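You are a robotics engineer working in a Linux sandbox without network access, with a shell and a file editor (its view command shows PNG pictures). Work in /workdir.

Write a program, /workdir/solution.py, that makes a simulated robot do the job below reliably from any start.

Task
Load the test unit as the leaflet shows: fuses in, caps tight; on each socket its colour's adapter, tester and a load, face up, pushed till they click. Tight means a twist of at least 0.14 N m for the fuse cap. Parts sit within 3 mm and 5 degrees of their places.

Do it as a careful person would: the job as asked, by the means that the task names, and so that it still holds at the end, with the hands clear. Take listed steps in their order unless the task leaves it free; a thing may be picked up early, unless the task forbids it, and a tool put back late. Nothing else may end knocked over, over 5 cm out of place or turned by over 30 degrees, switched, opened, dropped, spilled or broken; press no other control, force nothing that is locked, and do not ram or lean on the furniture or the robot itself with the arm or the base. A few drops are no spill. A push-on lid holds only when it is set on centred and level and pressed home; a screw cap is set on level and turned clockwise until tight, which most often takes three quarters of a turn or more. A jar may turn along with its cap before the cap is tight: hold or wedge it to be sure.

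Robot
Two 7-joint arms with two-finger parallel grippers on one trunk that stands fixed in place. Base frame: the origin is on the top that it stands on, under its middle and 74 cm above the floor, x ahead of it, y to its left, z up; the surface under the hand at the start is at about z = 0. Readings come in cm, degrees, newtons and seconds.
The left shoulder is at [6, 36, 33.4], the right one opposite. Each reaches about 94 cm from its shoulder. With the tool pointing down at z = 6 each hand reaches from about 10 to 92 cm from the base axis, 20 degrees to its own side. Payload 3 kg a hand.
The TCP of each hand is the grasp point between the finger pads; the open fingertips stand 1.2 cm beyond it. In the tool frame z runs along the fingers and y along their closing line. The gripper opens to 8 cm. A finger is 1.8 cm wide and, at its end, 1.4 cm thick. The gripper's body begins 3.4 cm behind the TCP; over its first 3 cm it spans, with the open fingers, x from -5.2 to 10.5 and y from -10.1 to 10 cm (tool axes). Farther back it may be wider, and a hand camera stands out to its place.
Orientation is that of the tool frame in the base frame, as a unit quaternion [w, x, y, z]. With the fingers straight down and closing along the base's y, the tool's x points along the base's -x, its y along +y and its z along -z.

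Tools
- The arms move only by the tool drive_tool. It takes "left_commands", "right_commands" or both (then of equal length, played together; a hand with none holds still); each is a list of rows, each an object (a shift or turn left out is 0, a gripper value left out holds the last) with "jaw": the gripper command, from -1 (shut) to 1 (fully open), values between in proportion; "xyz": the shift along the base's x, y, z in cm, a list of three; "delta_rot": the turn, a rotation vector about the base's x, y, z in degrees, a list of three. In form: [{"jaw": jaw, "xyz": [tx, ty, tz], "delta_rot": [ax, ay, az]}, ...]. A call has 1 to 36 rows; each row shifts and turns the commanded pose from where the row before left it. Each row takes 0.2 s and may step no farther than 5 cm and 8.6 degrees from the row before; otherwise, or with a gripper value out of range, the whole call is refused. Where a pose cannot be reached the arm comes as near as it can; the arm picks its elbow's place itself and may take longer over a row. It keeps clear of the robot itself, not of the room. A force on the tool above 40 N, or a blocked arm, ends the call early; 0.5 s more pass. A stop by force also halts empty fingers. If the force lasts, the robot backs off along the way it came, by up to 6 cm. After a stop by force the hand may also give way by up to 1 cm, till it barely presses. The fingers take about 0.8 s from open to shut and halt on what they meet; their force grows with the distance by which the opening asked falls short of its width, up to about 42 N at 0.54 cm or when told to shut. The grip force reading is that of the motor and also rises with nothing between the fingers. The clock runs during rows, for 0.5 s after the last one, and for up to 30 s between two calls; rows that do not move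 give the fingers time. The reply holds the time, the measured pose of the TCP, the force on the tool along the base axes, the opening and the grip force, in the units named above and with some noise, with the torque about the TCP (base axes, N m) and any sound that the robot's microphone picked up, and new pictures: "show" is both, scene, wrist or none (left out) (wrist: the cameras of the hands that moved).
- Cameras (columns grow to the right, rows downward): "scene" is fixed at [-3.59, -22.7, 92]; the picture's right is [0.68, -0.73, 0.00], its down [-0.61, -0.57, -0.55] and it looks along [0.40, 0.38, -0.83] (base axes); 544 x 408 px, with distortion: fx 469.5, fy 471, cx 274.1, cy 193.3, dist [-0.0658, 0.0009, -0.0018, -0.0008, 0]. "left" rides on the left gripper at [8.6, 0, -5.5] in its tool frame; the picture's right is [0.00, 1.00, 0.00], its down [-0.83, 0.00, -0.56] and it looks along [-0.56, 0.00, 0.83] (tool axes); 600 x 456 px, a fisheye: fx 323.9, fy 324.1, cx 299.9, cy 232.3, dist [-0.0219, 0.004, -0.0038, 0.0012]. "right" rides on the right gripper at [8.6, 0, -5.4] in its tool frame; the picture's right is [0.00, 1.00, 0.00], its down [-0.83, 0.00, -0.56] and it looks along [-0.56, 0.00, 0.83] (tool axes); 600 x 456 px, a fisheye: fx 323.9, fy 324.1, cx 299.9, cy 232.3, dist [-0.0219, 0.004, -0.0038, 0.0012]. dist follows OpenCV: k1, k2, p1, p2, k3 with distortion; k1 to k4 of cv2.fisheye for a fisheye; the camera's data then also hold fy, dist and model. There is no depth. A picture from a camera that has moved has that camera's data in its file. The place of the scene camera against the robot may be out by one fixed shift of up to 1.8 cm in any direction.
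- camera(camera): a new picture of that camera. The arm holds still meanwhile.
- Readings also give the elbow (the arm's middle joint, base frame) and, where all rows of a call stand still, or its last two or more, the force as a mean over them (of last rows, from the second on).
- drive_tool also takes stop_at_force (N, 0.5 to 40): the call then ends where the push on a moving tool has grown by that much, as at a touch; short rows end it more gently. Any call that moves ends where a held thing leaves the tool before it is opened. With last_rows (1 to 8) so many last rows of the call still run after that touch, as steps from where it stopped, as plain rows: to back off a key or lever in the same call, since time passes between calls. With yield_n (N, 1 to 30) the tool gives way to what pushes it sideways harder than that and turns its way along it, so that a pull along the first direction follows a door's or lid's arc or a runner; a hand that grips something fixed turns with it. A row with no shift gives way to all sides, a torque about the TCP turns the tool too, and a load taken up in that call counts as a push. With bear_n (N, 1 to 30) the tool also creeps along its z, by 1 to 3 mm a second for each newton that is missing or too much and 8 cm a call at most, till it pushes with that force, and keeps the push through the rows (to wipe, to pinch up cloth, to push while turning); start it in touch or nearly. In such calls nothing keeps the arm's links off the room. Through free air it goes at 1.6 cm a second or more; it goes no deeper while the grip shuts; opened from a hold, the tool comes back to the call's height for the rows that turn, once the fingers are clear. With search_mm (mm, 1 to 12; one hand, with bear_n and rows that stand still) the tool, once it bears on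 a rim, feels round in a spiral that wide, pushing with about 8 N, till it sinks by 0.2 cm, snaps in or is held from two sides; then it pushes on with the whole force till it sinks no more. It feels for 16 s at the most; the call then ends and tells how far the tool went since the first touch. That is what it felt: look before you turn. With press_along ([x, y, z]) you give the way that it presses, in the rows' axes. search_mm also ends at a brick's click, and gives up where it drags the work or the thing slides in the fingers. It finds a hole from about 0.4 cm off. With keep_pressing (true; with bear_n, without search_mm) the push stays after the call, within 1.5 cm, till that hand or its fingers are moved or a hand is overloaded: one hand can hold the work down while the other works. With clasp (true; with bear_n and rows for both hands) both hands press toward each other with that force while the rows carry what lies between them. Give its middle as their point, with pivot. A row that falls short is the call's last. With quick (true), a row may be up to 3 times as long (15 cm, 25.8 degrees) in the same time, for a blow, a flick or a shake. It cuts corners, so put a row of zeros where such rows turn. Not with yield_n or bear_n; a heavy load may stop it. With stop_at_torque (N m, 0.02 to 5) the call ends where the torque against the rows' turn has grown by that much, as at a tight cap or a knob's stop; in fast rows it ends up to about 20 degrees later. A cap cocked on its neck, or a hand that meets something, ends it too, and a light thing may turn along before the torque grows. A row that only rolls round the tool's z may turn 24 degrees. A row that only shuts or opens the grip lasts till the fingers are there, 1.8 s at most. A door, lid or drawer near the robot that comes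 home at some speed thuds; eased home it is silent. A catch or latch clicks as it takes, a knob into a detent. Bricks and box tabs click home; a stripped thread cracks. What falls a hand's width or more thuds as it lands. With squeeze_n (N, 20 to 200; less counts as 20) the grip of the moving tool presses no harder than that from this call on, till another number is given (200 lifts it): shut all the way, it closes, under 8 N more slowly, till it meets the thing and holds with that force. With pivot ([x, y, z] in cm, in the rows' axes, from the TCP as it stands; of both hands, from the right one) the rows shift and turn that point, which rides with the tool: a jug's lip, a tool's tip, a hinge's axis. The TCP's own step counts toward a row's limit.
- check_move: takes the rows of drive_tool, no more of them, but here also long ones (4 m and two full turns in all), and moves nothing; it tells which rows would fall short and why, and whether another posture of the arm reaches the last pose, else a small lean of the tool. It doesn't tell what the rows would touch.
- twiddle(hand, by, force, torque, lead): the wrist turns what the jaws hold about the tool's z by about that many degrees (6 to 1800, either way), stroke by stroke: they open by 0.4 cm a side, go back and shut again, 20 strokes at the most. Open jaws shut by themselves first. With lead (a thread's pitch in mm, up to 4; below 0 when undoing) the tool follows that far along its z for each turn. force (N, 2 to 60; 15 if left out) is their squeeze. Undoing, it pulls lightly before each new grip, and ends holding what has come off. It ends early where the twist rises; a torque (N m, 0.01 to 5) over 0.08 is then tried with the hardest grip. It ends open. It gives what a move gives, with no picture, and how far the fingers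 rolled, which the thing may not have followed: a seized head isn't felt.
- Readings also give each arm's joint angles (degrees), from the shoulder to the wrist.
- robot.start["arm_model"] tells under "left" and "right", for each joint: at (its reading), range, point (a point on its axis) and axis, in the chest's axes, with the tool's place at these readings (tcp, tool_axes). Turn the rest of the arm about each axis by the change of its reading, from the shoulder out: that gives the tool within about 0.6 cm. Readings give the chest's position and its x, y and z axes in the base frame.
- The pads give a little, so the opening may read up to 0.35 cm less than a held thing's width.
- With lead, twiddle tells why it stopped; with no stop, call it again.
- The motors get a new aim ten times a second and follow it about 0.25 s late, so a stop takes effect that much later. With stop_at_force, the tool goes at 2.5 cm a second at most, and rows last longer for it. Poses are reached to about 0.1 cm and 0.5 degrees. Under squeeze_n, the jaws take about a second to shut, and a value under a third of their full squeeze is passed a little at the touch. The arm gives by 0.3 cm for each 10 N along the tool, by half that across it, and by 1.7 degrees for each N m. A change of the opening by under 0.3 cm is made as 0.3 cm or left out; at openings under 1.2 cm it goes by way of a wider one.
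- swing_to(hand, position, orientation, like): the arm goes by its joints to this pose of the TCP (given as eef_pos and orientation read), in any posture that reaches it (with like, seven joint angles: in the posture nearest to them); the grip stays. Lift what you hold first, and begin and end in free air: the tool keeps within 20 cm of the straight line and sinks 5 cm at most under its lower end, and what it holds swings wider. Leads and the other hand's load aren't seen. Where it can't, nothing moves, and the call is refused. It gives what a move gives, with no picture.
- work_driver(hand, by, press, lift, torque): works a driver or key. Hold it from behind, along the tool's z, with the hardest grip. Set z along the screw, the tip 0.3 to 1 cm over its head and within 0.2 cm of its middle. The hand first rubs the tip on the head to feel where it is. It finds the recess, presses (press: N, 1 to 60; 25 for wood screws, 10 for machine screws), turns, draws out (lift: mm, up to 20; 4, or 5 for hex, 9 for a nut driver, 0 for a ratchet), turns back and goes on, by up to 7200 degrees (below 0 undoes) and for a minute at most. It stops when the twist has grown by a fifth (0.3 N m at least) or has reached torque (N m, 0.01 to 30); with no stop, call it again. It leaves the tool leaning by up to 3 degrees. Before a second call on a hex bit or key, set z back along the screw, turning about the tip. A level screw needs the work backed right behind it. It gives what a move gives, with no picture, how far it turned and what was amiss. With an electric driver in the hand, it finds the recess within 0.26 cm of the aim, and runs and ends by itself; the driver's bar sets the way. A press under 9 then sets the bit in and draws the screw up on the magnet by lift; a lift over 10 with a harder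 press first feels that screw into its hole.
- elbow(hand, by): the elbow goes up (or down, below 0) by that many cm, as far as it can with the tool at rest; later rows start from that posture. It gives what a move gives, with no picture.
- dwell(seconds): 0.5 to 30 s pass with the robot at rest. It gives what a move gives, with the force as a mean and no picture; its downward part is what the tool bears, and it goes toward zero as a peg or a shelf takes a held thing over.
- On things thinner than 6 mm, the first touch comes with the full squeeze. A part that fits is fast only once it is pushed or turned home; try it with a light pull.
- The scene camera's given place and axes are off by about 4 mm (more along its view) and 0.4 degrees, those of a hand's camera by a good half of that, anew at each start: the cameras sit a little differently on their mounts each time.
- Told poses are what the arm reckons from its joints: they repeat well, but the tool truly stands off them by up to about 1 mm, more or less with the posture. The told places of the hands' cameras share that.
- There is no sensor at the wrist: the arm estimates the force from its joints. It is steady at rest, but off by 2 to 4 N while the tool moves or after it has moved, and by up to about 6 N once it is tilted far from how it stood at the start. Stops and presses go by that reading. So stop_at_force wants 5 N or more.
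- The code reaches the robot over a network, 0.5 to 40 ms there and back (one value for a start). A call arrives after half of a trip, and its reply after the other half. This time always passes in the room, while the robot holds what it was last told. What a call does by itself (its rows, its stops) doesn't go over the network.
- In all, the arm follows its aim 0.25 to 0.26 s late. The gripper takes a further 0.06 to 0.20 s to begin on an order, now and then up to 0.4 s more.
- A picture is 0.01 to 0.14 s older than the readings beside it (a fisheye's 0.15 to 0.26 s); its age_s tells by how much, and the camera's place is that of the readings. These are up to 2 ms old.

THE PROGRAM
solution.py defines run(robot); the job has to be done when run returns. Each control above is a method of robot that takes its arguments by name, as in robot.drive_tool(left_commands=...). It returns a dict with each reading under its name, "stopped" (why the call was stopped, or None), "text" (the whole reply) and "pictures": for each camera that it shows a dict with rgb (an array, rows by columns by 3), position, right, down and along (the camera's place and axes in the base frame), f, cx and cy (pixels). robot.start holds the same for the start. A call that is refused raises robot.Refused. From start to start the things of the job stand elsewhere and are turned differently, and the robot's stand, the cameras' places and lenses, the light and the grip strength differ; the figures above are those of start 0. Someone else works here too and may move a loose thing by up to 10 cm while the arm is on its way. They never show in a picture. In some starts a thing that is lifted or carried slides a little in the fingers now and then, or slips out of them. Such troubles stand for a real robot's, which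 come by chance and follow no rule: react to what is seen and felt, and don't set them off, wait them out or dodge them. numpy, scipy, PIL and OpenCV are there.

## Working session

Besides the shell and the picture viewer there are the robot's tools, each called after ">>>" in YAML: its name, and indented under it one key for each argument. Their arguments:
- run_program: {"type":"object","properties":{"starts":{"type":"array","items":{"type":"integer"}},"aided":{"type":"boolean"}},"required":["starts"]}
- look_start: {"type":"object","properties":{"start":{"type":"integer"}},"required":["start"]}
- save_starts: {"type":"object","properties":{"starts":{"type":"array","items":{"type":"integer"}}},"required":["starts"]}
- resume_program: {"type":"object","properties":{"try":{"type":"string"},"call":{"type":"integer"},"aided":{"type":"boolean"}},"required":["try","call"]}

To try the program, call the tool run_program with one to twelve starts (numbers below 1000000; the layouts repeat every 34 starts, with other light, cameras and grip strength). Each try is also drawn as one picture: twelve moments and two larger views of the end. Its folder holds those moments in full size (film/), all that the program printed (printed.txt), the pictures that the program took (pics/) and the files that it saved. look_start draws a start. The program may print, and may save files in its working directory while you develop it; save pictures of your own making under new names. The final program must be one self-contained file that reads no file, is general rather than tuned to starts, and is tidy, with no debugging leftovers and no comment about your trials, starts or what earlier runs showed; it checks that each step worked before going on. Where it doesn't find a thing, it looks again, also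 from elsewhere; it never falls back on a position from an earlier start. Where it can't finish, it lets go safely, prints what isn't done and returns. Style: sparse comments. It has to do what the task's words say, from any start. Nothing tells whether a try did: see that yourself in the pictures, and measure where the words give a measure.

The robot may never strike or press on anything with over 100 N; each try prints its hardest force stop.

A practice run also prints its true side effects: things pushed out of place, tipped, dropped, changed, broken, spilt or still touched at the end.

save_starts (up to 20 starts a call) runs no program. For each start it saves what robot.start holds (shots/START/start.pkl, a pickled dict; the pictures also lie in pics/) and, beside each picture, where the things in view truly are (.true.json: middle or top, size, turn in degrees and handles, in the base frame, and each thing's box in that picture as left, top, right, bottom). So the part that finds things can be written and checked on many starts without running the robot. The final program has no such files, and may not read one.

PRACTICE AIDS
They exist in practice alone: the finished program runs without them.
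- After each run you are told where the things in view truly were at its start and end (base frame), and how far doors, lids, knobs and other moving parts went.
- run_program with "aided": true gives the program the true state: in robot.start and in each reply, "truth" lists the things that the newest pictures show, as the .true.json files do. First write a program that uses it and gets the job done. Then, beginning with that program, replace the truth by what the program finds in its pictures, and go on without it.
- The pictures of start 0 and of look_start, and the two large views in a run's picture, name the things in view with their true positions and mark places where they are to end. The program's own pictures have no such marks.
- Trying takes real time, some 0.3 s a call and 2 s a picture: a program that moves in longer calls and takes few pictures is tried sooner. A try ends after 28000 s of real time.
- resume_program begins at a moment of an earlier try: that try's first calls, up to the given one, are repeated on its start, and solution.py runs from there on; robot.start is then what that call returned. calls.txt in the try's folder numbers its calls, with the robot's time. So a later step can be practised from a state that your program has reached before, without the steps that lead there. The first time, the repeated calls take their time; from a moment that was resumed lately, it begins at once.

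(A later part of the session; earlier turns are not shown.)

```bash
cd /workdir && cat src/c_shape.py src/d_parts.py
```

```text
# What is larger inside an outline than outside, as weights of red, green and blue; "any" has no sign.
SIGNALS = {"red": (1, -0.5, -0.5), "yellow": (0.5, 0.5, -1), "green": (-0.5, 1, -0.5), "blue": (-0.5, -0.5, 1),
           "gold": (0.7, 0.3, -1), "dark": (-0.33, -0.33, -0.33), "any": (0.33, 0.33, 0.33)}


class Shape:
    """Points on a thing's edges. An edge shows when just one of the two faces beside it is turned to the camera."""

    def __init__(self):
        self.samples, self.signless = np.zeros((0, 6, 3)), np.zeros(0, bool)

    def edge(self, a, b, faces, inside, signal, at=None):
        a, b = np.array(a, float), np.array(b, float)
        count = max(1, round(np.linalg.norm(b - a) / 0.3))
        at = np.linspace(0, 1, count + 2)[1:-1] if at is None else at
        rows = [(a + t * (b - a), unit_vector(b - a), *faces, inside, SIGNALS[signal]) for t in at]
        self.samples = np.concatenate([self.samples, rows])
        self.signless = np.r_[self.signless, [signal == "any"] * len(rows)]
        return self

    def mark(self, low, high, normal, signal, sign=1):
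        """A flat rectangle on a face; with sign -1 the signal lies round it."""
        first, second = np.flatnonzero(np.equal(normal, 0))
        corners = np.array([low, low, high, high], float)
        corners[1, first], corners[3, first] = high[first], low[first]
        for a, b in zip(corners, np.roll(corners, -1, 0)):
            middle = (a + b) / 2
            self.edge(a, b, (normal, (0, 0, 0)), middle + sign * (corners.mean(0) - middle), signal)
        return self

    def prism(self, section, axis, low, high, signal, ends=("solid", "solid")):
        """A convex body along an axis. An end is solid, a border to another colour, or left out."""
        along, ring = np.eye(3)[axis], np.insert(section, axis, 0, 1)
        after = np.roll(ring, -1, 0)
        normals = unit_vector(np.cross(after - ring, along))
        normals *= np.sign((normals * ring).sum(1))[:, None]
        middle = along * (low + high) / 2
        for a, b, before, normal in zip(ring, after, np.roll(normals, 1, 0), normals):
            self.edge(a + low * along, a + high * along, (before, normal), middle, signal)
            for end, place, sign in zip(ends, (low, high), (-1, 1)):
                if end:
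                    face, inside = (sign * along, middle) if end == "solid" else ((0, 0, 0), (a + b) / 2 + middle)
                    self.edge(a + place * along, b + place * along, (normal, face), inside, signal)
        return self

    def match(self, view, frame, reach, level):
        """Looks across each edge that should show for the step in the picture that belongs to it."""
        points, tangents, first, second, inside, weights = np.moveaxis(self.samples, 1, 0)
        sight = frame.local((0, 0, 0)) - points
        pixels = view.lens(frame(points))
        shows = (((first * sight).sum(1) > 0) != ((second * sight).sum(1) > 0)) & view.sees(pixels, level)
        points, pixels, weights, signless = points[shows], pixels[shows], weights[shows], self.signless[shows]
        across = unit_vector(view.lens(frame(points + 0.01 * tangents[shows])) - pixels)[:, ::-1] * (1, -1)
        across *= np.where(((view.lens(frame(inside[shows])) - pixels) * across).sum(1) < 0, -1, 1)[:, None]
        offsets = np.arange(-reach - 1.5, reach + 1.6, 0.5)
        line = view.sample(view.rgb, pixels[:, None] + offsets[:, None] * across[:, None])
        signal, light = (line * weights[:, None]).sum(2), line.mean(2)
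        step = signal[:, 4:] - signal[:, :-4]
        step[signless] = abs(step[signless])
        before, peak, after, offsets = step[:, :-2], step[:, 1:-1], step[:, 2:], offsets[3:-3]
        contrast = peak / (light[:, 3:-3] + 25) * ((peak >= before) & (peak > after))
        best = np.arange(len(points)), (np.sqrt(contrast.clip(0)) / (1 + (offsets / reach) ** 2)).argmax(1)
        before, peak, after = before[best], peak[best], after[best]
        offset = offsets[best[1]] + 0.25 * (before - after) / np.minimum(before - 2 * peak + after, -1e-6)
        trust = ramp(contrast[best], 0.015, 0.06)
        return points, across, pixels + (offset * (trust > 0))[:, None] * across, trust


def fit(shape, views, place, spread, reaches=(6, 3, 2), level=2, start=None):
    """Fits a shape's edges to the views. place(step, view) is its frame in the camera's axes.

    Returns the step, which is expected to lie within the spread, and the share of edges that were found.
    """
    step, spread = np.zeros(len(spread)) if start is None else np.array(start, float), np.array(spread, float)
    for reach in reaches:
        found = [shape.match(view, place(step, view), reach, level) for view in views]
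        trust = np.concatenate([match[3] for match in found])
        if len(trust) < 12:
            return step, 0.0

        def misses(step):
            return np.concatenate([((view.lens(place(step, view)(points)) - target) * across).sum(1)
                                   for view, (points, across, target, _) in zip(views, found)])

        miss = misses(step)
        slopes = np.transpose([(misses(step + 1e-3 * d) - miss) * 1e3 for d in np.diag(spread)])
        change = np.zeros(len(step))
        for _ in range(5):
            weighted = slopes.T * trust / (1 + ((miss + slopes @ change) / (0.3 * reach)) ** 2) / 2
            change = -np.linalg.solve(weighted @ slopes + np.eye(len(step)), weighted @ miss + step / spread)
        step = step + change * spread
    return step, float(np.mean(trust * ramp(abs(miss + slopes @ change), 1.6, 0.8)))


def rounded(half_width, half_height, radius):
    angles = np.radians(np.arange(4)[:, None] * 90 + np.linspace(0, 90, 4 if radius else 1)).ravel()
    middles = np.repeat([(1, 1), (-1, 1), (-1, -1), (1, -1)], len(angles) // 4, 0)
    return middles * (half_width - radius, half_height - radius) + radius * np.c_[np.cos(angles), np.sin(angles)]


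def circle(radius):
    angles = np.radians(np.arange(0, 360, 15))
    return radius * np.c_[np.cos(angles), np.sin(angles)]


def unit_shape(channels=range(4)):
    shape = Shape()
    for channel, (x0, x1, half, z) in itertools.product(channels, UNIT_MARKS):
        y = CHANNEL_Y[channel]
        shape.mark((x0, y - half, z), (x1, y + half, z), (0, 0, 1), COLOURS[channel])
    return shape


def pad_shape():
    shape = Shape()
    for side in (-1, 1):
        inner, outer = 4.1 * side, 4.97 * side
        corners = [(-1.07, inner, -0.43), (-1.07, outer, -0.43), (0.9, outer, -0.43), (0.9, outer, 0.98),
                   (0.9, inner, 0.98)]
        for a, b in zip(corners, corners[1:]):
            shape.edge(a, b, ((1, 0, 0), (0, 0, 0)), (0.9, inner, -0.2), "dark", np.linspace(0.2, 0.8, 6))
    return shape


def calibrate(views, unit):
    """The unit's frame, the error of the camera's mount and the support for both.

    The open finger pads tell where the camera sits; the unit, seen from several sides, tells how it is turned.
    """
    def pads(step, view):
        return view.told.nudged(step).inverse() @ view.tool

    def camera(step, view):
        return view.tool.nudged([0, 0, 0, *step[4:]]) @ pads(seat, view).inverse()

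    def marks(step, view):
        return camera(step, view).inverse() @ unit.nudged([*step[:3], 0, 0, step[3]])

    shape, spread = pad_shape(), (0.25, 0.25, 0.35, 0.2, 0.2, 0.2)
    tries = [fit(shape, views[::3], pads, spread, (10, 6, 4), 1, np.r_[offset * (0.4, 0.4, 0.7), 0, 0, 0])
             for offset in grid(*[(-1, 0, 1)] * 3).reshape(-1, 3)]
    seat, sure = fit(shape, views, pads, spread, (4, 3), 1, max(tries, key=lambda found: found[1])[0])
    step, support = fit(unit_shape(), views, marks, (1, 1, 0.03, 2, 0.2, 0.2, 0.03), (14, 8, 4, 3, 2))
    mount = views[0].told.inverse() @ camera(step, views[0])
    return Frame.flat(*unit(step[:3])[:2], 0, unit.yaw + step[3]), mount, min(sure, support)


def fit_flat(shape, views, frame, spread=(0.5, 0.5, 0.1, 10), reaches=(6, 3, 2), level=2):
    """Fits a thing that stands level, by x, y, z and yaw."""
    def moved(step):
        return frame.nudged([*step[:3], 0, 0, step[3]])

    step, support = fit(shape, views, lambda step, view: view.camera.inverse() @ moved(step), spread, reaches, level)
    return moved(step), support


# Plugs lie along x with the origin in the front face; fuses and caps stand along z on their origin.
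# size: the body as low and high corner. nose: the plug's length. grip: the TCP in the part's axes.
Kind = collections.namedtuple("Kind", "size nose grip squeeze")
KINDS = {
    "fuse": Kind(((-0.5, -0.5, 0), (0.5, 0.5, 3.8)), 0, (0, 0, 3.4), 20),
    "cap": Kind(((-1.4, -1.4, 0), (1.4, 1.4, 2.8)), 0, (0, 0, 2.4), 42),
    "adapter": Kind(((-5.0, -2.2, -1.4), (0, 2.2, 1.4)), 1.6, (-3.3, 0, 0.5), 200),
    "tester": Kind(((-5.5, -1.2, -0.8), (0, 1.2, 0.8)), 1.2, (-3.5, 0, 0.6), 200),
    "load": Kind(((-4.0, -1.4, -1.0), (0, 1.4, 1.0)), 1.2, (-2.4, 0, 0.5), 200),
}


@functools.cache
def part_shape(kind, colour):
    shape, rear = Shape(), (-1, 0, 0)
    if kind == "fuse":
        return shape.prism(circle(0.48), 2, 0, 3.75, "any")
    if kind == "cap":
        return shape.prism(circle(1.41), 2, 0, 2.7, "dark")
    if kind == "adapter":
        section = rounded(2.155, 1.385, 0.42)
        shape.prism(section, 0, -3.73, 0, colour, ("border", "solid"))
        shape.prism(section, 0, -4.93, -3.73, "any", ("solid", None))
        return shape.mark((-4.93, -0.64, -0.16), (-4.93, 0.64, 0.25), rear, "dark")
    if kind == "tester":
        shape.prism(rounded(1.166, 0.765, 0.16), 0, -5.5, 0, colour)
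        shape.mark((-4.34, -0.83, 0.765), (-0.96, 0.83, 0.765), (0, 0, 1), colour, -1)
        return shape.mark((-5.5, -0.63, -0.18), (-5.5, 0.63, 0.23), rear, colour, -1)
    return shape.prism(rounded(1.384, 0.975, 0), 0, -4.07, 0, "gold")


def skin(low, high, spacing):
    points = grid(*[np.linspace(a, b, int((b - a) / spacing) + 2) for a, b in zip(low, high)]).reshape(-1, 3)
    return points[((points == low) | (points == high)).any(1)]


def box_distance(points, frame, low, high, radius=0.0):
    """The signed distance to a box whose upright edges are rounded."""
    x, y, z = (abs(frame.local(points) - np.add(low, high) / 2) - np.subtract(high, low) / 2 + (radius, radius, 0)).T
    side = np.hypot(x.clip(0), y.clip(0)) + np.maximum(x, y).clip(None, 0) - radius
    return np.hypot(side.clip(0), z.clip(0)) + np.maximum(side, z).clip(None, 0)


class Part:
    def __init__(self, kind, colour, frame, score=0.0):
        self.kind, self.colour, self.frame, self.score = kind, colour, frame, score
        self.size, self.nose, self.grip, self.squeeze = KINDS[kind]
        self.shape, self.centre = part_shape(kind, colour), np.mean(self.size, 0)

    @property
    def middle(self):
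        return self.frame(self.centre)

    @property
    def points(self):
        """Points on its surface, in its own axes."""
        return skin(self.size[0], np.add(self.size[1], (self.nose, 0, 0)), 0.8)

    def distance(self, points):
        if not self.nose:
            return box_distance(points, self.frame, *self.size, self.size[1][0])
        half = self.size[1][1] / 2
        return np.minimum(box_distance(points, self.frame, *self.size),
                          box_distance(points, self.frame, (0, -half, -0.3), (self.nose, half, 0.3)))

    def settled(self, yaw):
        """Puts the part on the table or on a sheet that lies there; a round one gets the given yaw."""
        x, y, z = self.frame.origin
        floor = -self.size[0][2]
        self.frame = Frame.flat(x, y, np.clip(z, floor, floor + 0.2), self.frame.yaw if self.nose else yaw)
        return self

    def __str__(self):
        return f"{self.colour or ''} {self.kind}".strip()


def block(length, width, gap, weight):
    """A stamp for a filled rectangle with nothing round it."""
    x, y = length / 2, width / 2
    rim = [(-x, x, y + gap, y + gap + 0.7), (-x, x, -y - gap - 0.7, -y - gap),
           (x + gap, x + gap + 0.7, -y, y), (-x - gap - 0.7, -x - gap, -y, y)]
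    return [(1, 0.2 - x, x - 0.2, 0.2 - y, y - 0.2)] + [(-weight / 4, *box) for box in rim]


def blobs(views, kind, colour, xs, ys, cell):
    """Per place on the table, how much it looks like the middle of a part, and at which yaw."""
    def layer(name, *heights):
        return np.min([plan_view(views, name, grid(xs, ys, [z])[:, :, 0]) for z in heights], 0)

    if kind == "fuse":
        image, boxes = layer("speck", 0.5, 1.2, 2.6, 3.4) + layer("glint", 3.8), block(0.9, 0.9, 0.5, 0.9)
    elif kind == "cap":
        image, boxes = layer("dark", 0.6, 2.6), block(2.3, 2.3, 0.35, 0.9)
    elif kind == "adapter":
        image, boxes = layer(colour, 2.9), block(3.7, 4.3, 0.4, 1.6)
    elif kind == "tester":
        image, boxes = layer(colour, 1.6), block(5.7, 2.6, 0.4, 1.2) + [(-0.6, -1.25, 1.25, -0.5, 0.5)]
    else:
        image, boxes = layer("gold", 1.6), block(4.0, 2.8, 0.4, 1.6)
    scores = np.array([cv2.filter2D(image, -1, stamp(boxes, yaw, cell))
                       for yaw in range(0, 180 if KINDS[kind].nose else 1, 10)])
    return scores.max(0), 10 * scores.argmax(0)


def shows_plug(views, frame):
    """How well the tip of a USB plug shows in front of a part."""
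    tip, corners = Shape(), [(0.5, -0.6, 0.22), (1.2, -0.6, 0.22), (1.2, 0.6, 0.22), (0.5, 0.6, 0.22)]
    for a, b in zip(corners, corners[1:]):
        tip.edge(a, b, ((0, 0, 1), (0, 0, 0)), (0.8, 0, 0.22), "any", (0.2, 0.4, 0.6, 0.8))
    return fit_flat(tip, views, frame, (0.1, 0.05, 0.05, 1), (2, 2))[1]


def shows_glass(views, frame):
    """How much a rod looks like a fuse: pale, warmer in tone than what lies beside it, and standing free."""
    marks = []
    for view in views:
        side = unit_vector(np.cross(view.camera.origin - frame.origin, frame.axes[:, 2]))
        axis = frame(np.outer(np.linspace(0.5, 3.5, 7), (0, 0, 1)))
        pixels = view.pixel(axis[:, None] + np.outer((-1.1, -0.85, -0.2, 0.2, 0.85, 1.1), side))
        left, rod, right = view.sample(view.rgb, pixels).reshape(7, 3, 2, 3).mean(2).transpose(1, 0, 2)
        warmth = [(strip[:, 0] - strip[:, 2]) / (strip.mean(1) + 20) for strip in (left, rod, right)]
        warm = ramp(warmth[1] - np.maximum(warmth[0], warmth[2]), 0, 0.04)
        alone = ramp(abs(left - right).mean(1) / (rod.mean(1) + 20), 0.25, 0.05)
        pale = view.sample(view.colour("plain"), pixels)[:, 2:4].mean(1) / 255
        marks += list(((warm + alone) / 2 + (pale - 1))[view.sees(pixels).all(1)])
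    return np.mean(marks or [0])


def find_parts(views, kind, colour, low, high):
    """The parts of a kind between two corners of the table, likeliest first."""
    cell, (size, nose, *_) = 0.25, KINDS[kind]
    xs, ys = (np.arange(a, b, cell) for a, b in zip(low, high))
    strength, yaws = blobs(views, kind, colour, xs, ys, cell)
    peaks = np.argwhere((strength == ndimage.maximum_filter(strength, 7)) & (strength > 0.08))
    peaks = sorted(peaks, key=lambda peak: -strength[tuple(peak)])[:{"fuse": 80, "cap": 24, "load": 8}.get(kind, 3)]
    found = []
    for i, j in peaks:
        place = np.array([xs[i], ys[j], -size[0][2]])
        near = [view for view in views if view.sees(view.pixel(place[None]))[0]]
        near = sorted(near, key=lambda view: np.linalg.norm(view.camera.origin - place))[:5]
        tries = []
        for flip in range(0, 360, {"adapter": 90, "tester": 180, "load": 180}.get(kind, 360)) if near else ():
            front = 1.85 if kind == "adapter" else -np.mean(size, 0)[0]
            frame = Frame.flat(*place, yaws[i, j] + flip) @ Frame((front, 0, 0))
            frame, score = fit_flat(part_shape(kind, colour), near, frame, (0.5, 0.5, 0.1, 8),
                                    (14, 9, 5, 3, 2) if kind == "cap" else (7, 4, 3, 2))
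            if kind == "fuse":
                score = 0.6 * score + 0.4 * shows_glass(near, frame) + 0.1 * plan_view(near, "glint", frame([[0, 0, 3.8]]))[0]
            plug = shows_plug(near, frame) if kind in ("tester", "load") else 0
            tries.append((score + plug, Part(kind, colour, frame, score * ramp(strength[i, j], -0.1, 0.2))))
        found += [max(tries, key=lambda one: one[0])[1]] if tries else []
    parts = []
    for part in sorted(found, key=lambda part: -part.score):
        if all(np.linalg.norm(part.middle - other.middle) > 1.8 * size[1][1] for other in parts):
            parts.append(part)
    return parts
```

```bash
cd /workdir && cat src/e_room.py src/m_arm.py src/n_plan.py
```

```text
def height_map(views, xs, ys):
    """How high things stand on the table: at a thing's own height, its edges fall together in all views."""
    def sights(z):
        points = np.float32(grid(xs, ys, [z])[:, :, 0])
        for view in views:
            pixels, near = view.pixel(points), 1100 / ((points - view.camera.origin) ** 2).sum(-1)
            yield pixels, np.float32(cv2.erode(np.uint8(view.sees(pixels)), np.ones((3, 3))) * np.minimum(1, near ** 2))

    levels, layers = np.arange(0, 13, 0.6), []
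    best = [np.zeros(view.free.shape, np.float32) for view in views]
    for z in levels:
        seen, total, alone = list(sights(z)), 0, 0
        for view, (pixels, weight) in zip(views, seen):
            image = np.log(cv2.GaussianBlur(view.sample(view.rgb, pixels), (0, 0), 0.7) + 25)
            slope = np.dstack([cv2.Sobel(image, -1, 1, 0), cv2.Sobel(image, -1, 0, 1)])
            slope *= (weight / np.sqrt((slope ** 2).sum(2) + 1))[..., None]
            total, alone = total + slope, alone + (slope ** 2).sum(2)
        pairs = sum(weight for _, weight in seen) ** 2 - sum(weight ** 2 for _, weight in seen)
        layers.append(cv2.GaussianBlur(((total ** 2).sum(2) - alone) / (pairs + 0.3), (0, 0), 1))
        for image, (pixels, weight) in zip(best, seen):
            some = (weight > 0) & (layers[-1] > 0.1)
            np.maximum.at(image, tuple(np.int32(pixels[some] + 0.5).T[::-1]), layers[-1][some])
    best, height = [cv2.dilate(image, np.ones((3, 3))) for image in best], np.zeros(layers[0].shape)
    for z, layer in zip(levels, layers):
        seen = list(sights(z))
        rival = sum(weight * View.sample(image, pixels) for image, (pixels, weight) in zip(best, seen))
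        height[layer > np.maximum(0.35, 0.9 * rival / (sum(weight for _, weight in seen) + 1e-3))] = z
    return height


@functools.cache
def hand_points(opening):
    finger = skin((-0.9, 0, -3.4), (0.9, 1.4, 1.2), 0.4)
    finger[:, 1] += opening / 2 + 0.58 * (-0.6 - finger[:, 2]).clip(0)
    body = [skin(low, high, 0.8 if high[2] > -5 else 1.7) for low, high in hand_boxes(opening)[4:]]
    wrist = [np.insert(circle(4.8), 2, z, 1) for z in np.arange(-26, -10, 2)]
    return np.vstack([finger, finger * (1, -1, 1), *body, *wrist])


def risk(gaps):
    return np.sum(12 * np.exp(-gaps.clip(0) / 0.12) + 2 * np.exp(-gaps / 0.5) + 0.3 * np.exp(-gaps / 2))


class Room:
    """What the hand has to keep clear of: the parts, and a distance field of all that stays where it is."""
    CELL = np.array([0.35, 0.35, 0.7])

    def __init__(self, unit, arms):
        self.unit, self.loose, self.fitted = unit, [], {}
        self.low = unit.origin + (-48, -54, 0)
        self.xs, self.ys, self.zs = map(np.arange, self.low, unit.origin + (26, 54, 37), self.CELL)
        self.table = grid(self.xs, self.ys, [0]).reshape(-1, 3)
        slope = unit @ Frame((6.5, 0, 0), turn("y", 31))
        boxes = [(unit, (0, -13.95, 0), (2, 13.95, 5.35)), (unit, (2, -15.5, 0), (8.4, 15.5, 5.85)),  # the unit
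                 (unit, (9, -22.3, 0), (30, 22.3, 5.8)), (slope, (0, -21.7, 6.5), (30, 21.7, 37)),  # its leaflet
                 (slope, (0.9, -90, 0), (30, -38.7, 37)), (slope, (0.5, 43.7, 0), (30, 90, 37)),  # the stands beside it
                 (Frame(), (-6.5, -6.5, 0), (6.5, 6.5, 4), 6.5), (Frame(), (-4, -4, 0), (4, 4, 90), 4)]  # the post
        boxes += [(Frame.flat(*arm.shoulder[:2]), (-7.3, -7.3, 0), (7.3, 7.3, 40), 7.3) for arm in arms]
        self.fixed = np.array([np.float32(np.min([box_distance(self.table + (0, 0, z), *box) for box in boxes], 0))
                               for z in self.zs]).T.reshape(len(self.xs), len(self.ys), -1)
        self.field, self.bare = self.fixed.copy(), None

    @property
    def parts(self):
        return self.loose + list(self.fitted.values())

    def map_clutter(self, views):
        """Maps what stands on the table besides the known things, and how far the table is bare."""
        height = height_map(views, self.xs, self.ys)
        bare = plan_view(views, "bare", self.table.reshape(*height.shape, 3)) > 0.6
        known = self.fixed[:, :, 3] < 2.5
        for part in self.parts:
            known |= part.distance(self.table + (0, 0, part.middle[2])).reshape(bare.shape) < 1.2
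        self.bare = ndimage.distance_transform_edt(ndimage.binary_closing(bare | known, iterations=2), self.CELL[0])
        height[bare | known | (height < 1)] = 0
        for top, least in ((8, 150), (3.3, 40)):  # small, tall patches are mismatches
            patches = ndimage.label(height > top)[0]
            height[(patches > 0) & (np.bincount(patches.ravel())[patches] < least)] = 0
        height = ndimage.rank_filter(height, -5, 3)
        self.field[:] = self.fixed
        for top in np.unique(height)[1:]:
            beside = ndimage.distance_transform_edt(height < top, self.CELL[0]) - 0.5
            for level, z in enumerate(self.zs):
                distance = np.hypot(beside.clip(0), z - top - 0.2) if z > top + 0.2 else beside
                self.field[:, :, level] = np.minimum(self.field[:, :, level], distance)

    def has_place_for(self, part):
        """Whether a part that seems to be there would stand free of the unit and the other parts."""
        middle = part.middle[None]
        clear = ndimage.map_coordinates(self.fixed, self.cells(middle), order=1, mode="nearest")[0] > -1.5 * (not part.nose)
        return clear and all(other.distance(middle * (1, 1, 0) + (0, 0, other.middle[2]))[0] > 0.3 for other in self.parts)

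    def cells(self, points):
        return ((points - self.low) / self.CELL).T

    def clearance(self, points):
        return ndimage.map_coordinates(self.field, self.cells(points), order=1, mode="nearest")

    def gaps(self, points, parts):
        """The least distance of the points to the things that stay, and to each part that is near."""
        gaps, points = [self.clearance(points).min() - 0.1], points[points[:, 2] < 11]
        for part in parts if len(points) else ():
            near = abs(points - part.middle).max(1) < 6
            if near.any():
                gaps.append(part.distance(points[near]).min())
        return np.array(gaps)


class Arm:
    """One arm. Rows are steps from the commanded pose, so that pose is kept here as `aim`."""

    def __init__(self, robot, side):
        self.robot, self.side, self.reply = robot, side, robot.start
        model = robot.start["arm_model"][side]
        self.shoulder = np.add(model["point"][0], robot.start["chest position"])
        low, high = model["range"][6]
        self.sense = np.sign(model["axis"][0][2])
        self.mid_roll, self.half_roll = -self.sense * (low + high) / 2, (high - low) / 2
        self.aim = self.frame
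        self.mount = Frame()

    def read(self, name):
        return self.reply[f"{self.side}_{name}"]

    @property
    def frame(self):
        w, x, y, z = self.read("orientation")
        return Frame(self.read("eef_pos"), Rotation.from_quat([x, y, z, w]).as_matrix())

    @property
    def pose(self):
        return np.r_[self.aim.origin, Rotation.from_matrix(self.aim.axes @ DOWN).as_euler("ZYX", degrees=True)]

    def look(self):
        picture = self.robot.camera(camera=self.side)["pictures"][self.side]
        view = View(picture, self.read("grip_width"), self.mount)
        view.tool = self.frame
        return view

    def polar(self, pose):
        """The pose with the wrist's radius and bearing from the shoulder for x and y, and the wrist's roll for yaw."""
        x, y, _ = Frame.tool(pose)((0, 0, -WRIST)) - self.shoulder
        bearing = math.degrees(math.atan2(y, x))
        return math.hypot(x, y), bearing, pose[2], wrap(pose[3] - bearing - self.mid_roll) + self.mid_roll, *pose[4:]

    def reaches(self, pose):
        """A quick estimate, from how far the forearm's end is from the shoulder."""
        tool = Frame.tool(pose)
        span = tool((0, 0, -WRIST)) - self.shoulder
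        along, roll = span @ tool.axes[:, 2], pose[3] - math.degrees(math.atan2(span[1], span[0]))
        distance = math.hypot(along, math.sqrt(max(0, span @ span - along ** 2)) - 8.8)
        return 21.3 < distance < 70 and abs(wrap(roll - self.mid_roll)) < self.half_roll - 10

    def arc(self, start, goal):
        """Poses that take the wrist round the shoulder, which keeps it out of the arm's dead zone."""
        poses = []
        for radius, bearing, z, roll, *lean in np.linspace(self.polar(start), self.polar(goal), 25)[1:]:
            wrist = Frame.tool((*self.shoulder + radius * turn("z", bearing)[:, 0], bearing + roll, *lean))
            poses.append(np.array([*wrist((0, 0, WRIST))[:2], z, bearing + roll, *lean]))
        return poses

    def rows(self, poses, step=4.8, spin=8.4):
        """Evenly filled rows along the polyline through the poses."""
        frames = [self.aim] + [Frame.tool(pose) for pose in poses]
        places = np.array([f.origin for f in frames])
        turns = Rotation.from_matrix([f.axes for f in frames])
        cost = np.maximum(np.linalg.norm(np.diff(places, axis=0), axis=1) / step,
                          np.degrees((turns[1:] * turns[:-1].inv()).magnitude()) / spin)
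        clock = np.r_[0, np.cumsum(np.where(cost > 1.2, np.ceil(cost), cost + 1e-6))]
        ticks = np.linspace(0, clock[-1], int(np.ceil(clock[-1] - 1e-3)) + 1 + (clock[-1] <= 1e-3))
        places = np.transpose([np.interp(ticks, clock, c) for c in places.T])
        turns = Slerp(clock, turns)(ticks)
        steps = zip(np.diff(places, axis=0), (turns[1:] * turns[:-1].inv()).as_rotvec(degrees=True))
        return [{"xyz": shift.tolist(), "delta_rot": angles.tolist()} for shift, angles in steps]

    def can_follow(self, poses):
        rows = self.rows(poses, 15, 25)
        reply = self.robot.check_move(**{f"{self.side}_commands": rows[:36]})
        return "every row is in reach" in reply["text"]

    def send(self, rows, **options):
        """Plays the rows and returns why they ended early, or None."""
        for first in range(0, len(rows), 36):
            start, chunk = self.aim, rows[first:first + 36]
            self.reply = self.robot.drive_tool(**{f"{self.side}_commands": chunk}, **options)
            for row in chunk:
                spin = Rotation.from_rotvec(row.get("delta_rot", (0, 0, 0)), degrees=True).as_matrix()
                self.aim = Frame(self.aim.origin + row.get("xyz", 0), spin @ self.aim.axes)
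            stopped = self.reply["stopped"] or ("out of reach" if "out of reach" in self.reply["text"] else None)
            if stopped and "stop_at_force" in options and "now the measured" not in stopped:
                way = unit_vector(self.aim.origin - start.origin)
                self.aim = Frame(start.origin + way * ((self.frame.origin - start.origin) @ way), start.axes)
            elif stopped or "bear_n" in options:
                self.aim = self.frame
            if stopped:
                return stopped
        return None

    def move(self, *poses, step=4.8, spin=8.4, opening=None, rest=0, **options):
        if spin > 8.4 and np.linalg.norm(self.aim.axes[:, 2] - Frame.tool(poses[-1]).axes[:, 2]) > 1e-4:
            spin = 8.4  # only a pure roll may be faster
        rows = self.rows(poses, step, spin) + [{}] * rest
        if opening is not None:
            rows[0]["jaw"] = opening / 4 - 1
        return self.send(rows, **options)

    def unwind(self):
        """Rows let the joints twist against each other; this brings them back to the plain posture."""
        joints = self.read("joint angles")
        if abs(joints[2]) > 25 or abs(joints[4]) > 100:
            _, bearing, _, roll, *_ = self.polar(self.pose)
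            x, y, z, w = Rotation.from_matrix(self.aim.axes).as_quat().tolist()
            like = [self.sense * bearing, joints[1], 0, joints[3], 0, joints[5], -self.sense * roll]
            self.reply = self.robot.swing_to(hand=self.side, position=self.aim.origin.tolist(), orientation=[w, x, y, z],
                                             like=[float(angle) for angle in like])
            note("unwind", joints, self.read("joint angles"), self.frame.origin - self.aim.origin)  #DBG
            if self.reply["stopped"]:
                self.aim = self.frame

    def stand_by(self, bearing=None, pitch=0):
        """Draws the hand up and in; with a bearing, it then swings that far out to its own side."""
        radius, now, *_ = self.polar(self.pose)
        way = [np.r_[self.shoulder[:2] + min(radius, 42) * turn("z", now)[:2, 0], 35, 0, 0, 0]]
        if bearing is not None:
            place = self.shoulder[:2] + 36 * turn("z", bearing * np.sign(self.shoulder[1]))[:2, 0]
            way += self.arc(way[0], np.r_[place, 38, 0, pitch, 0])
        self.move(*way, rest=1)


# hold: the tool's pose in the part's axes. direct: whether the part can be fitted when it is held so.
Grip = collections.namedtuple("Grip", "cost hold opening direct")
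CARRY = 13.0
LOOK_HEIGHT = 3.6
RELAY_COST = 5.0


def tool_at(frame, hold):
    return np.r_[frame(hold[:3]), frame.yaw + hold[3], hold[4:]]


def raised(pose, by):
    return pose + (0, 0, by, 0, 0, 0)


def hover(pose):
    """The pose at carrying height from which the hand comes down; it leans back with the tool."""
    low = raised(pose, LOOK_HEIGHT)
    axis = Frame.tool(pose).axes[:, 2]
    return low + np.r_[axis * max(0, CARRY - low[2]) / axis[2], 0, 0, 0]


def descent(pose):
    return [hover(pose), raised(pose, LOOK_HEIGHT), pose]


@functools.cache
def grip_options(kind):
    """The ways to take a part that stands on the table, simplest first. Plugs may be taken askew or end to end."""
    (low, high), nose, (x, _, z), _ = KINDS[kind]
    middle, length = (low[0] + nose) / 2, nose - low[0]
    if nose:
        turns = [(x + shift, yaw, high[1] + abs(wrap(yaw, 180)) / 45, 0.7 * abs(shift) + abs(wrap(yaw, 180)) / 20)
                 for yaw in (0, -20, 20, 160, 180, 200) for shift in (0, -0.8, 0.7, 1.4)]
        turns += [(middle, yaw + skew, length / 2 + abs(skew) / 50, 1.5 + abs(skew) / 15)
                  for yaw in (-90, 90) for skew in (0, -15, 15)]
    else:
        turns = [(shift, yaw, high[1], abs(yaw) / 300 + 2 * abs(shift))
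                 for yaw in range(-180, 180, 15) for shift in ((0, -0.5) if abs(yaw) < 20 else (0,))]
    stances = [(lift, 0, gap, 0) for lift in (0, 0.5, 1.0) for gap in (0.75, 0.4)]
    stances += [(lift, 0, *fingers) for lift in (0, 0.5) for fingers in ((0.5, 0.3), (0.5, -0.3), (0.2, 0)) if nose]
    stances += [(0, bank, 0.7, 0) for bank in (-15, 15) if kind != "fuse"]
    options = []
    for (x, yaw, half, cost), pitch, (lift, bank, gap, side) in itertools.product(
            turns, (0, 8, 15, 25, 35, 45, 55, 65, -15), stances):
        opening = min(8, round(2 * (half + gap), 1))
        floor = low[2] + 0.2 - Frame.tool((0, 0, 0, 0, pitch, bank))(hand_points(opening))[:, 2].min()
        hold = np.array([x, side, max(z + lift, floor), yaw, pitch, bank], float)
        if hold[2] < high[2] + 0.65:
            cost += abs(pitch) / 40 + abs(bank) / 10 + 1.5 * lift + abs(side)
            options.append(Grip(cost, hold, opening, not bank and not (nose and yaw)))
    return sorted(options, key=lambda grip: grip.cost)


class Planner:
    """Chooses grips, places to put things down and ways for one arm."""

    def __init__(self, arm, room):
        self.arm, self.room, self.avoid = arm, room, []

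    def reaches(self, pose):
        return all(self.arm.reaches(one) for one in descent(pose) + [raised(hover(pose), 7)])

    def home(self, kind, channel):
        """The frame of a part that is fitted; a cap's before it is screwed down."""
        x, z = {"fuse": (HOLDER_X, 4.2), "cap": (HOLDER_X, 6.3), "adapter": (0, PORT_Z), "tester": (-5.0, PORT_Z),
                "load": (-10.55, PORT_Z)}[kind]
        return self.room.unit @ Frame((x, CHANNEL_Y[channel], z))

    def fits(self, part, grip, home):
        """Whether the part can be brought home in this grip."""
        x, _, z, _, pitch, _ = grip.hold
        if abs(pitch) > 35 or z > part.grip[2] + 0.55:
            return False
        pose, back = (tool_at(home @ Frame((-by, 0, 0)), (x, 0, z, 0, pitch, 0)) for by in (0, part.nose + 0.7))
        if not all(self.arm.reaches(one) for one in (pose, back, raised(back, 9))):
            return False
        points = Frame.tool(pose)(hand_points(grip.opening))
        others = [other for other in self.room.fitted.values() if part.nose or other.kind == "cap"]
        return self.room.gaps(points[points[:, 2] > pose[2] + 0.5], others).min() > 0.4

    def grip(self, part, home, limit=np.inf):
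        """The cheapest grip, or None. It costs more if the part has to be put down and taken anew."""
        best, fits = None, {}
        near = [other for other in self.room.parts if np.linalg.norm(other.middle - part.middle) < 18]
        for grip in grip_options(part.kind):
            if grip.cost >= limit:
                break
            key = tuple(grip.hold[::2])
            if grip.direct and key not in fits:
                fits[key] = home is None or self.fits(part, grip, home)
            pose, direct = tool_at(part.frame, grip.hold), grip.direct and fits[key]
            cost = grip.cost + RELAY_COST * (home is not None and not direct)
            cost += sum(8 for bad in self.avoid if (abs(wrap(pose - bad)) < (0.5, 0.5, 0.3, 12, 7, 7)).all())
            if cost >= limit or not self.arm.reaches(pose):
                continue
            cost += self.risk(pose, grip.opening, near, limit - cost)
            if cost < limit and self.reaches(pose):
                best, limit = grip._replace(cost=cost, direct=direct), cost
        return best

    def risk(self, pose, opening, parts, limit=np.inf):
        points = hand_points(opening)
        rough = risk(self.room.gaps(Frame.tool(pose)(points[::7]), []))
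        if rough > limit:
            return rough
        gaps = self.room.gaps(Frame.tool(pose)(points), parts)
        gaps[0] = min(gaps[0], self.room.clearance(Frame.tool(hover(pose))(points[::3])).min() - 0.1)
        return risk(gaps)

    def blockers(self, part, home):
        """The loose parts that would be in the way, or shut in, once this one is fitted."""
        if not part.nose:
            return []
        half = part.size[1][1] + 3.2
        lane = home(grid(np.linspace(part.size[0][0] - 4, 0, 12), np.linspace(-half, half, 12), [1 - PORT_Z]))
        return [other for other in self.room.loose
                if other is not part and other.distance(lane.reshape(-1, 3)).min() < 0]

    def spot(self, part, hold, opening, home):
        """A bare place to put the held part, from where it can be taken well; with no home, one off the lanes."""
        room = self.room
        local = grid(np.arange(-32, 3, 1.5), np.arange(-33, 34, 1.5), [1.2]).reshape(-1, 3)
        places = room.unit(local)
        space = np.min([room.clearance(places)] + [other.distance(places) for other in room.parts], 0)
        space = np.minimum(space, 2 * ndimage.map_coordinates(room.bare, room.cells(places)[:2], order=1) - 2)
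        costs = 20 * np.exp(-space / 2.5) + np.linalg.norm(local[:, :2] - (-12, 0), axis=1) / 8
        costs += 0.2 * (32 - np.linalg.norm(places[:, :2] - self.arm.shoulder[:2], axis=1)).clip(0)
        in_lanes = (local[:, 0] > -22.5) & (abs(local[:, 1]) < 19.5)
        allowed = (space > (4 if part.nose else 2.5)) & ~(in_lanes & (home is None))
        best, limit = None, 25
        for rank, index in enumerate(sorted(np.flatnonzero(allowed), key=lambda index: costs[index])):
            if limit < costs[index] + 2 + rank / 4:
                break
            for yaw in (0, -30, 30, -60, 60, -90, 90):
                frame = Frame.flat(*places[index, :2], -part.size[0][2], room.unit.yaw + yaw)
                frame = frame @ Frame((-part.centre[0], 0, 0))
                pose, cost = tool_at(frame, hold), costs[index] + abs(yaw) / 30
                if cost + 1 < limit and self.reaches(pose):
                    cost += self.risk(pose, opening, room.parts, limit - cost)
                    again = self.grip(Part(part.kind, part.colour, frame), home, min(limit - cost, RELAY_COST))
                    if again:
                        best, limit = frame, cost + again.cost
        return best

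    def route(self, goal, points):
        """The lowest way to a pose over the table on which these points of the hand keep clear."""
        ways = []
        for height in (CARRY, 20, 28, 37):
            ends = [raised(pose, max(0, height - pose[2])) for pose in (self.arm.pose, goal)]
            way = [ends[0], *self.arm.arc(*ends)]
            gaps = [self.room.clearance(Frame.tool(pose)(points)).min() for pose in way]
            ways.append((min(gaps), way + [goal]))
            if min(gaps) > min(2.0, gaps[0] - 0.2, gaps[-1] - 0.2):
                return way + [goal]
        return max(ways, key=lambda way: way[0])[1]
```

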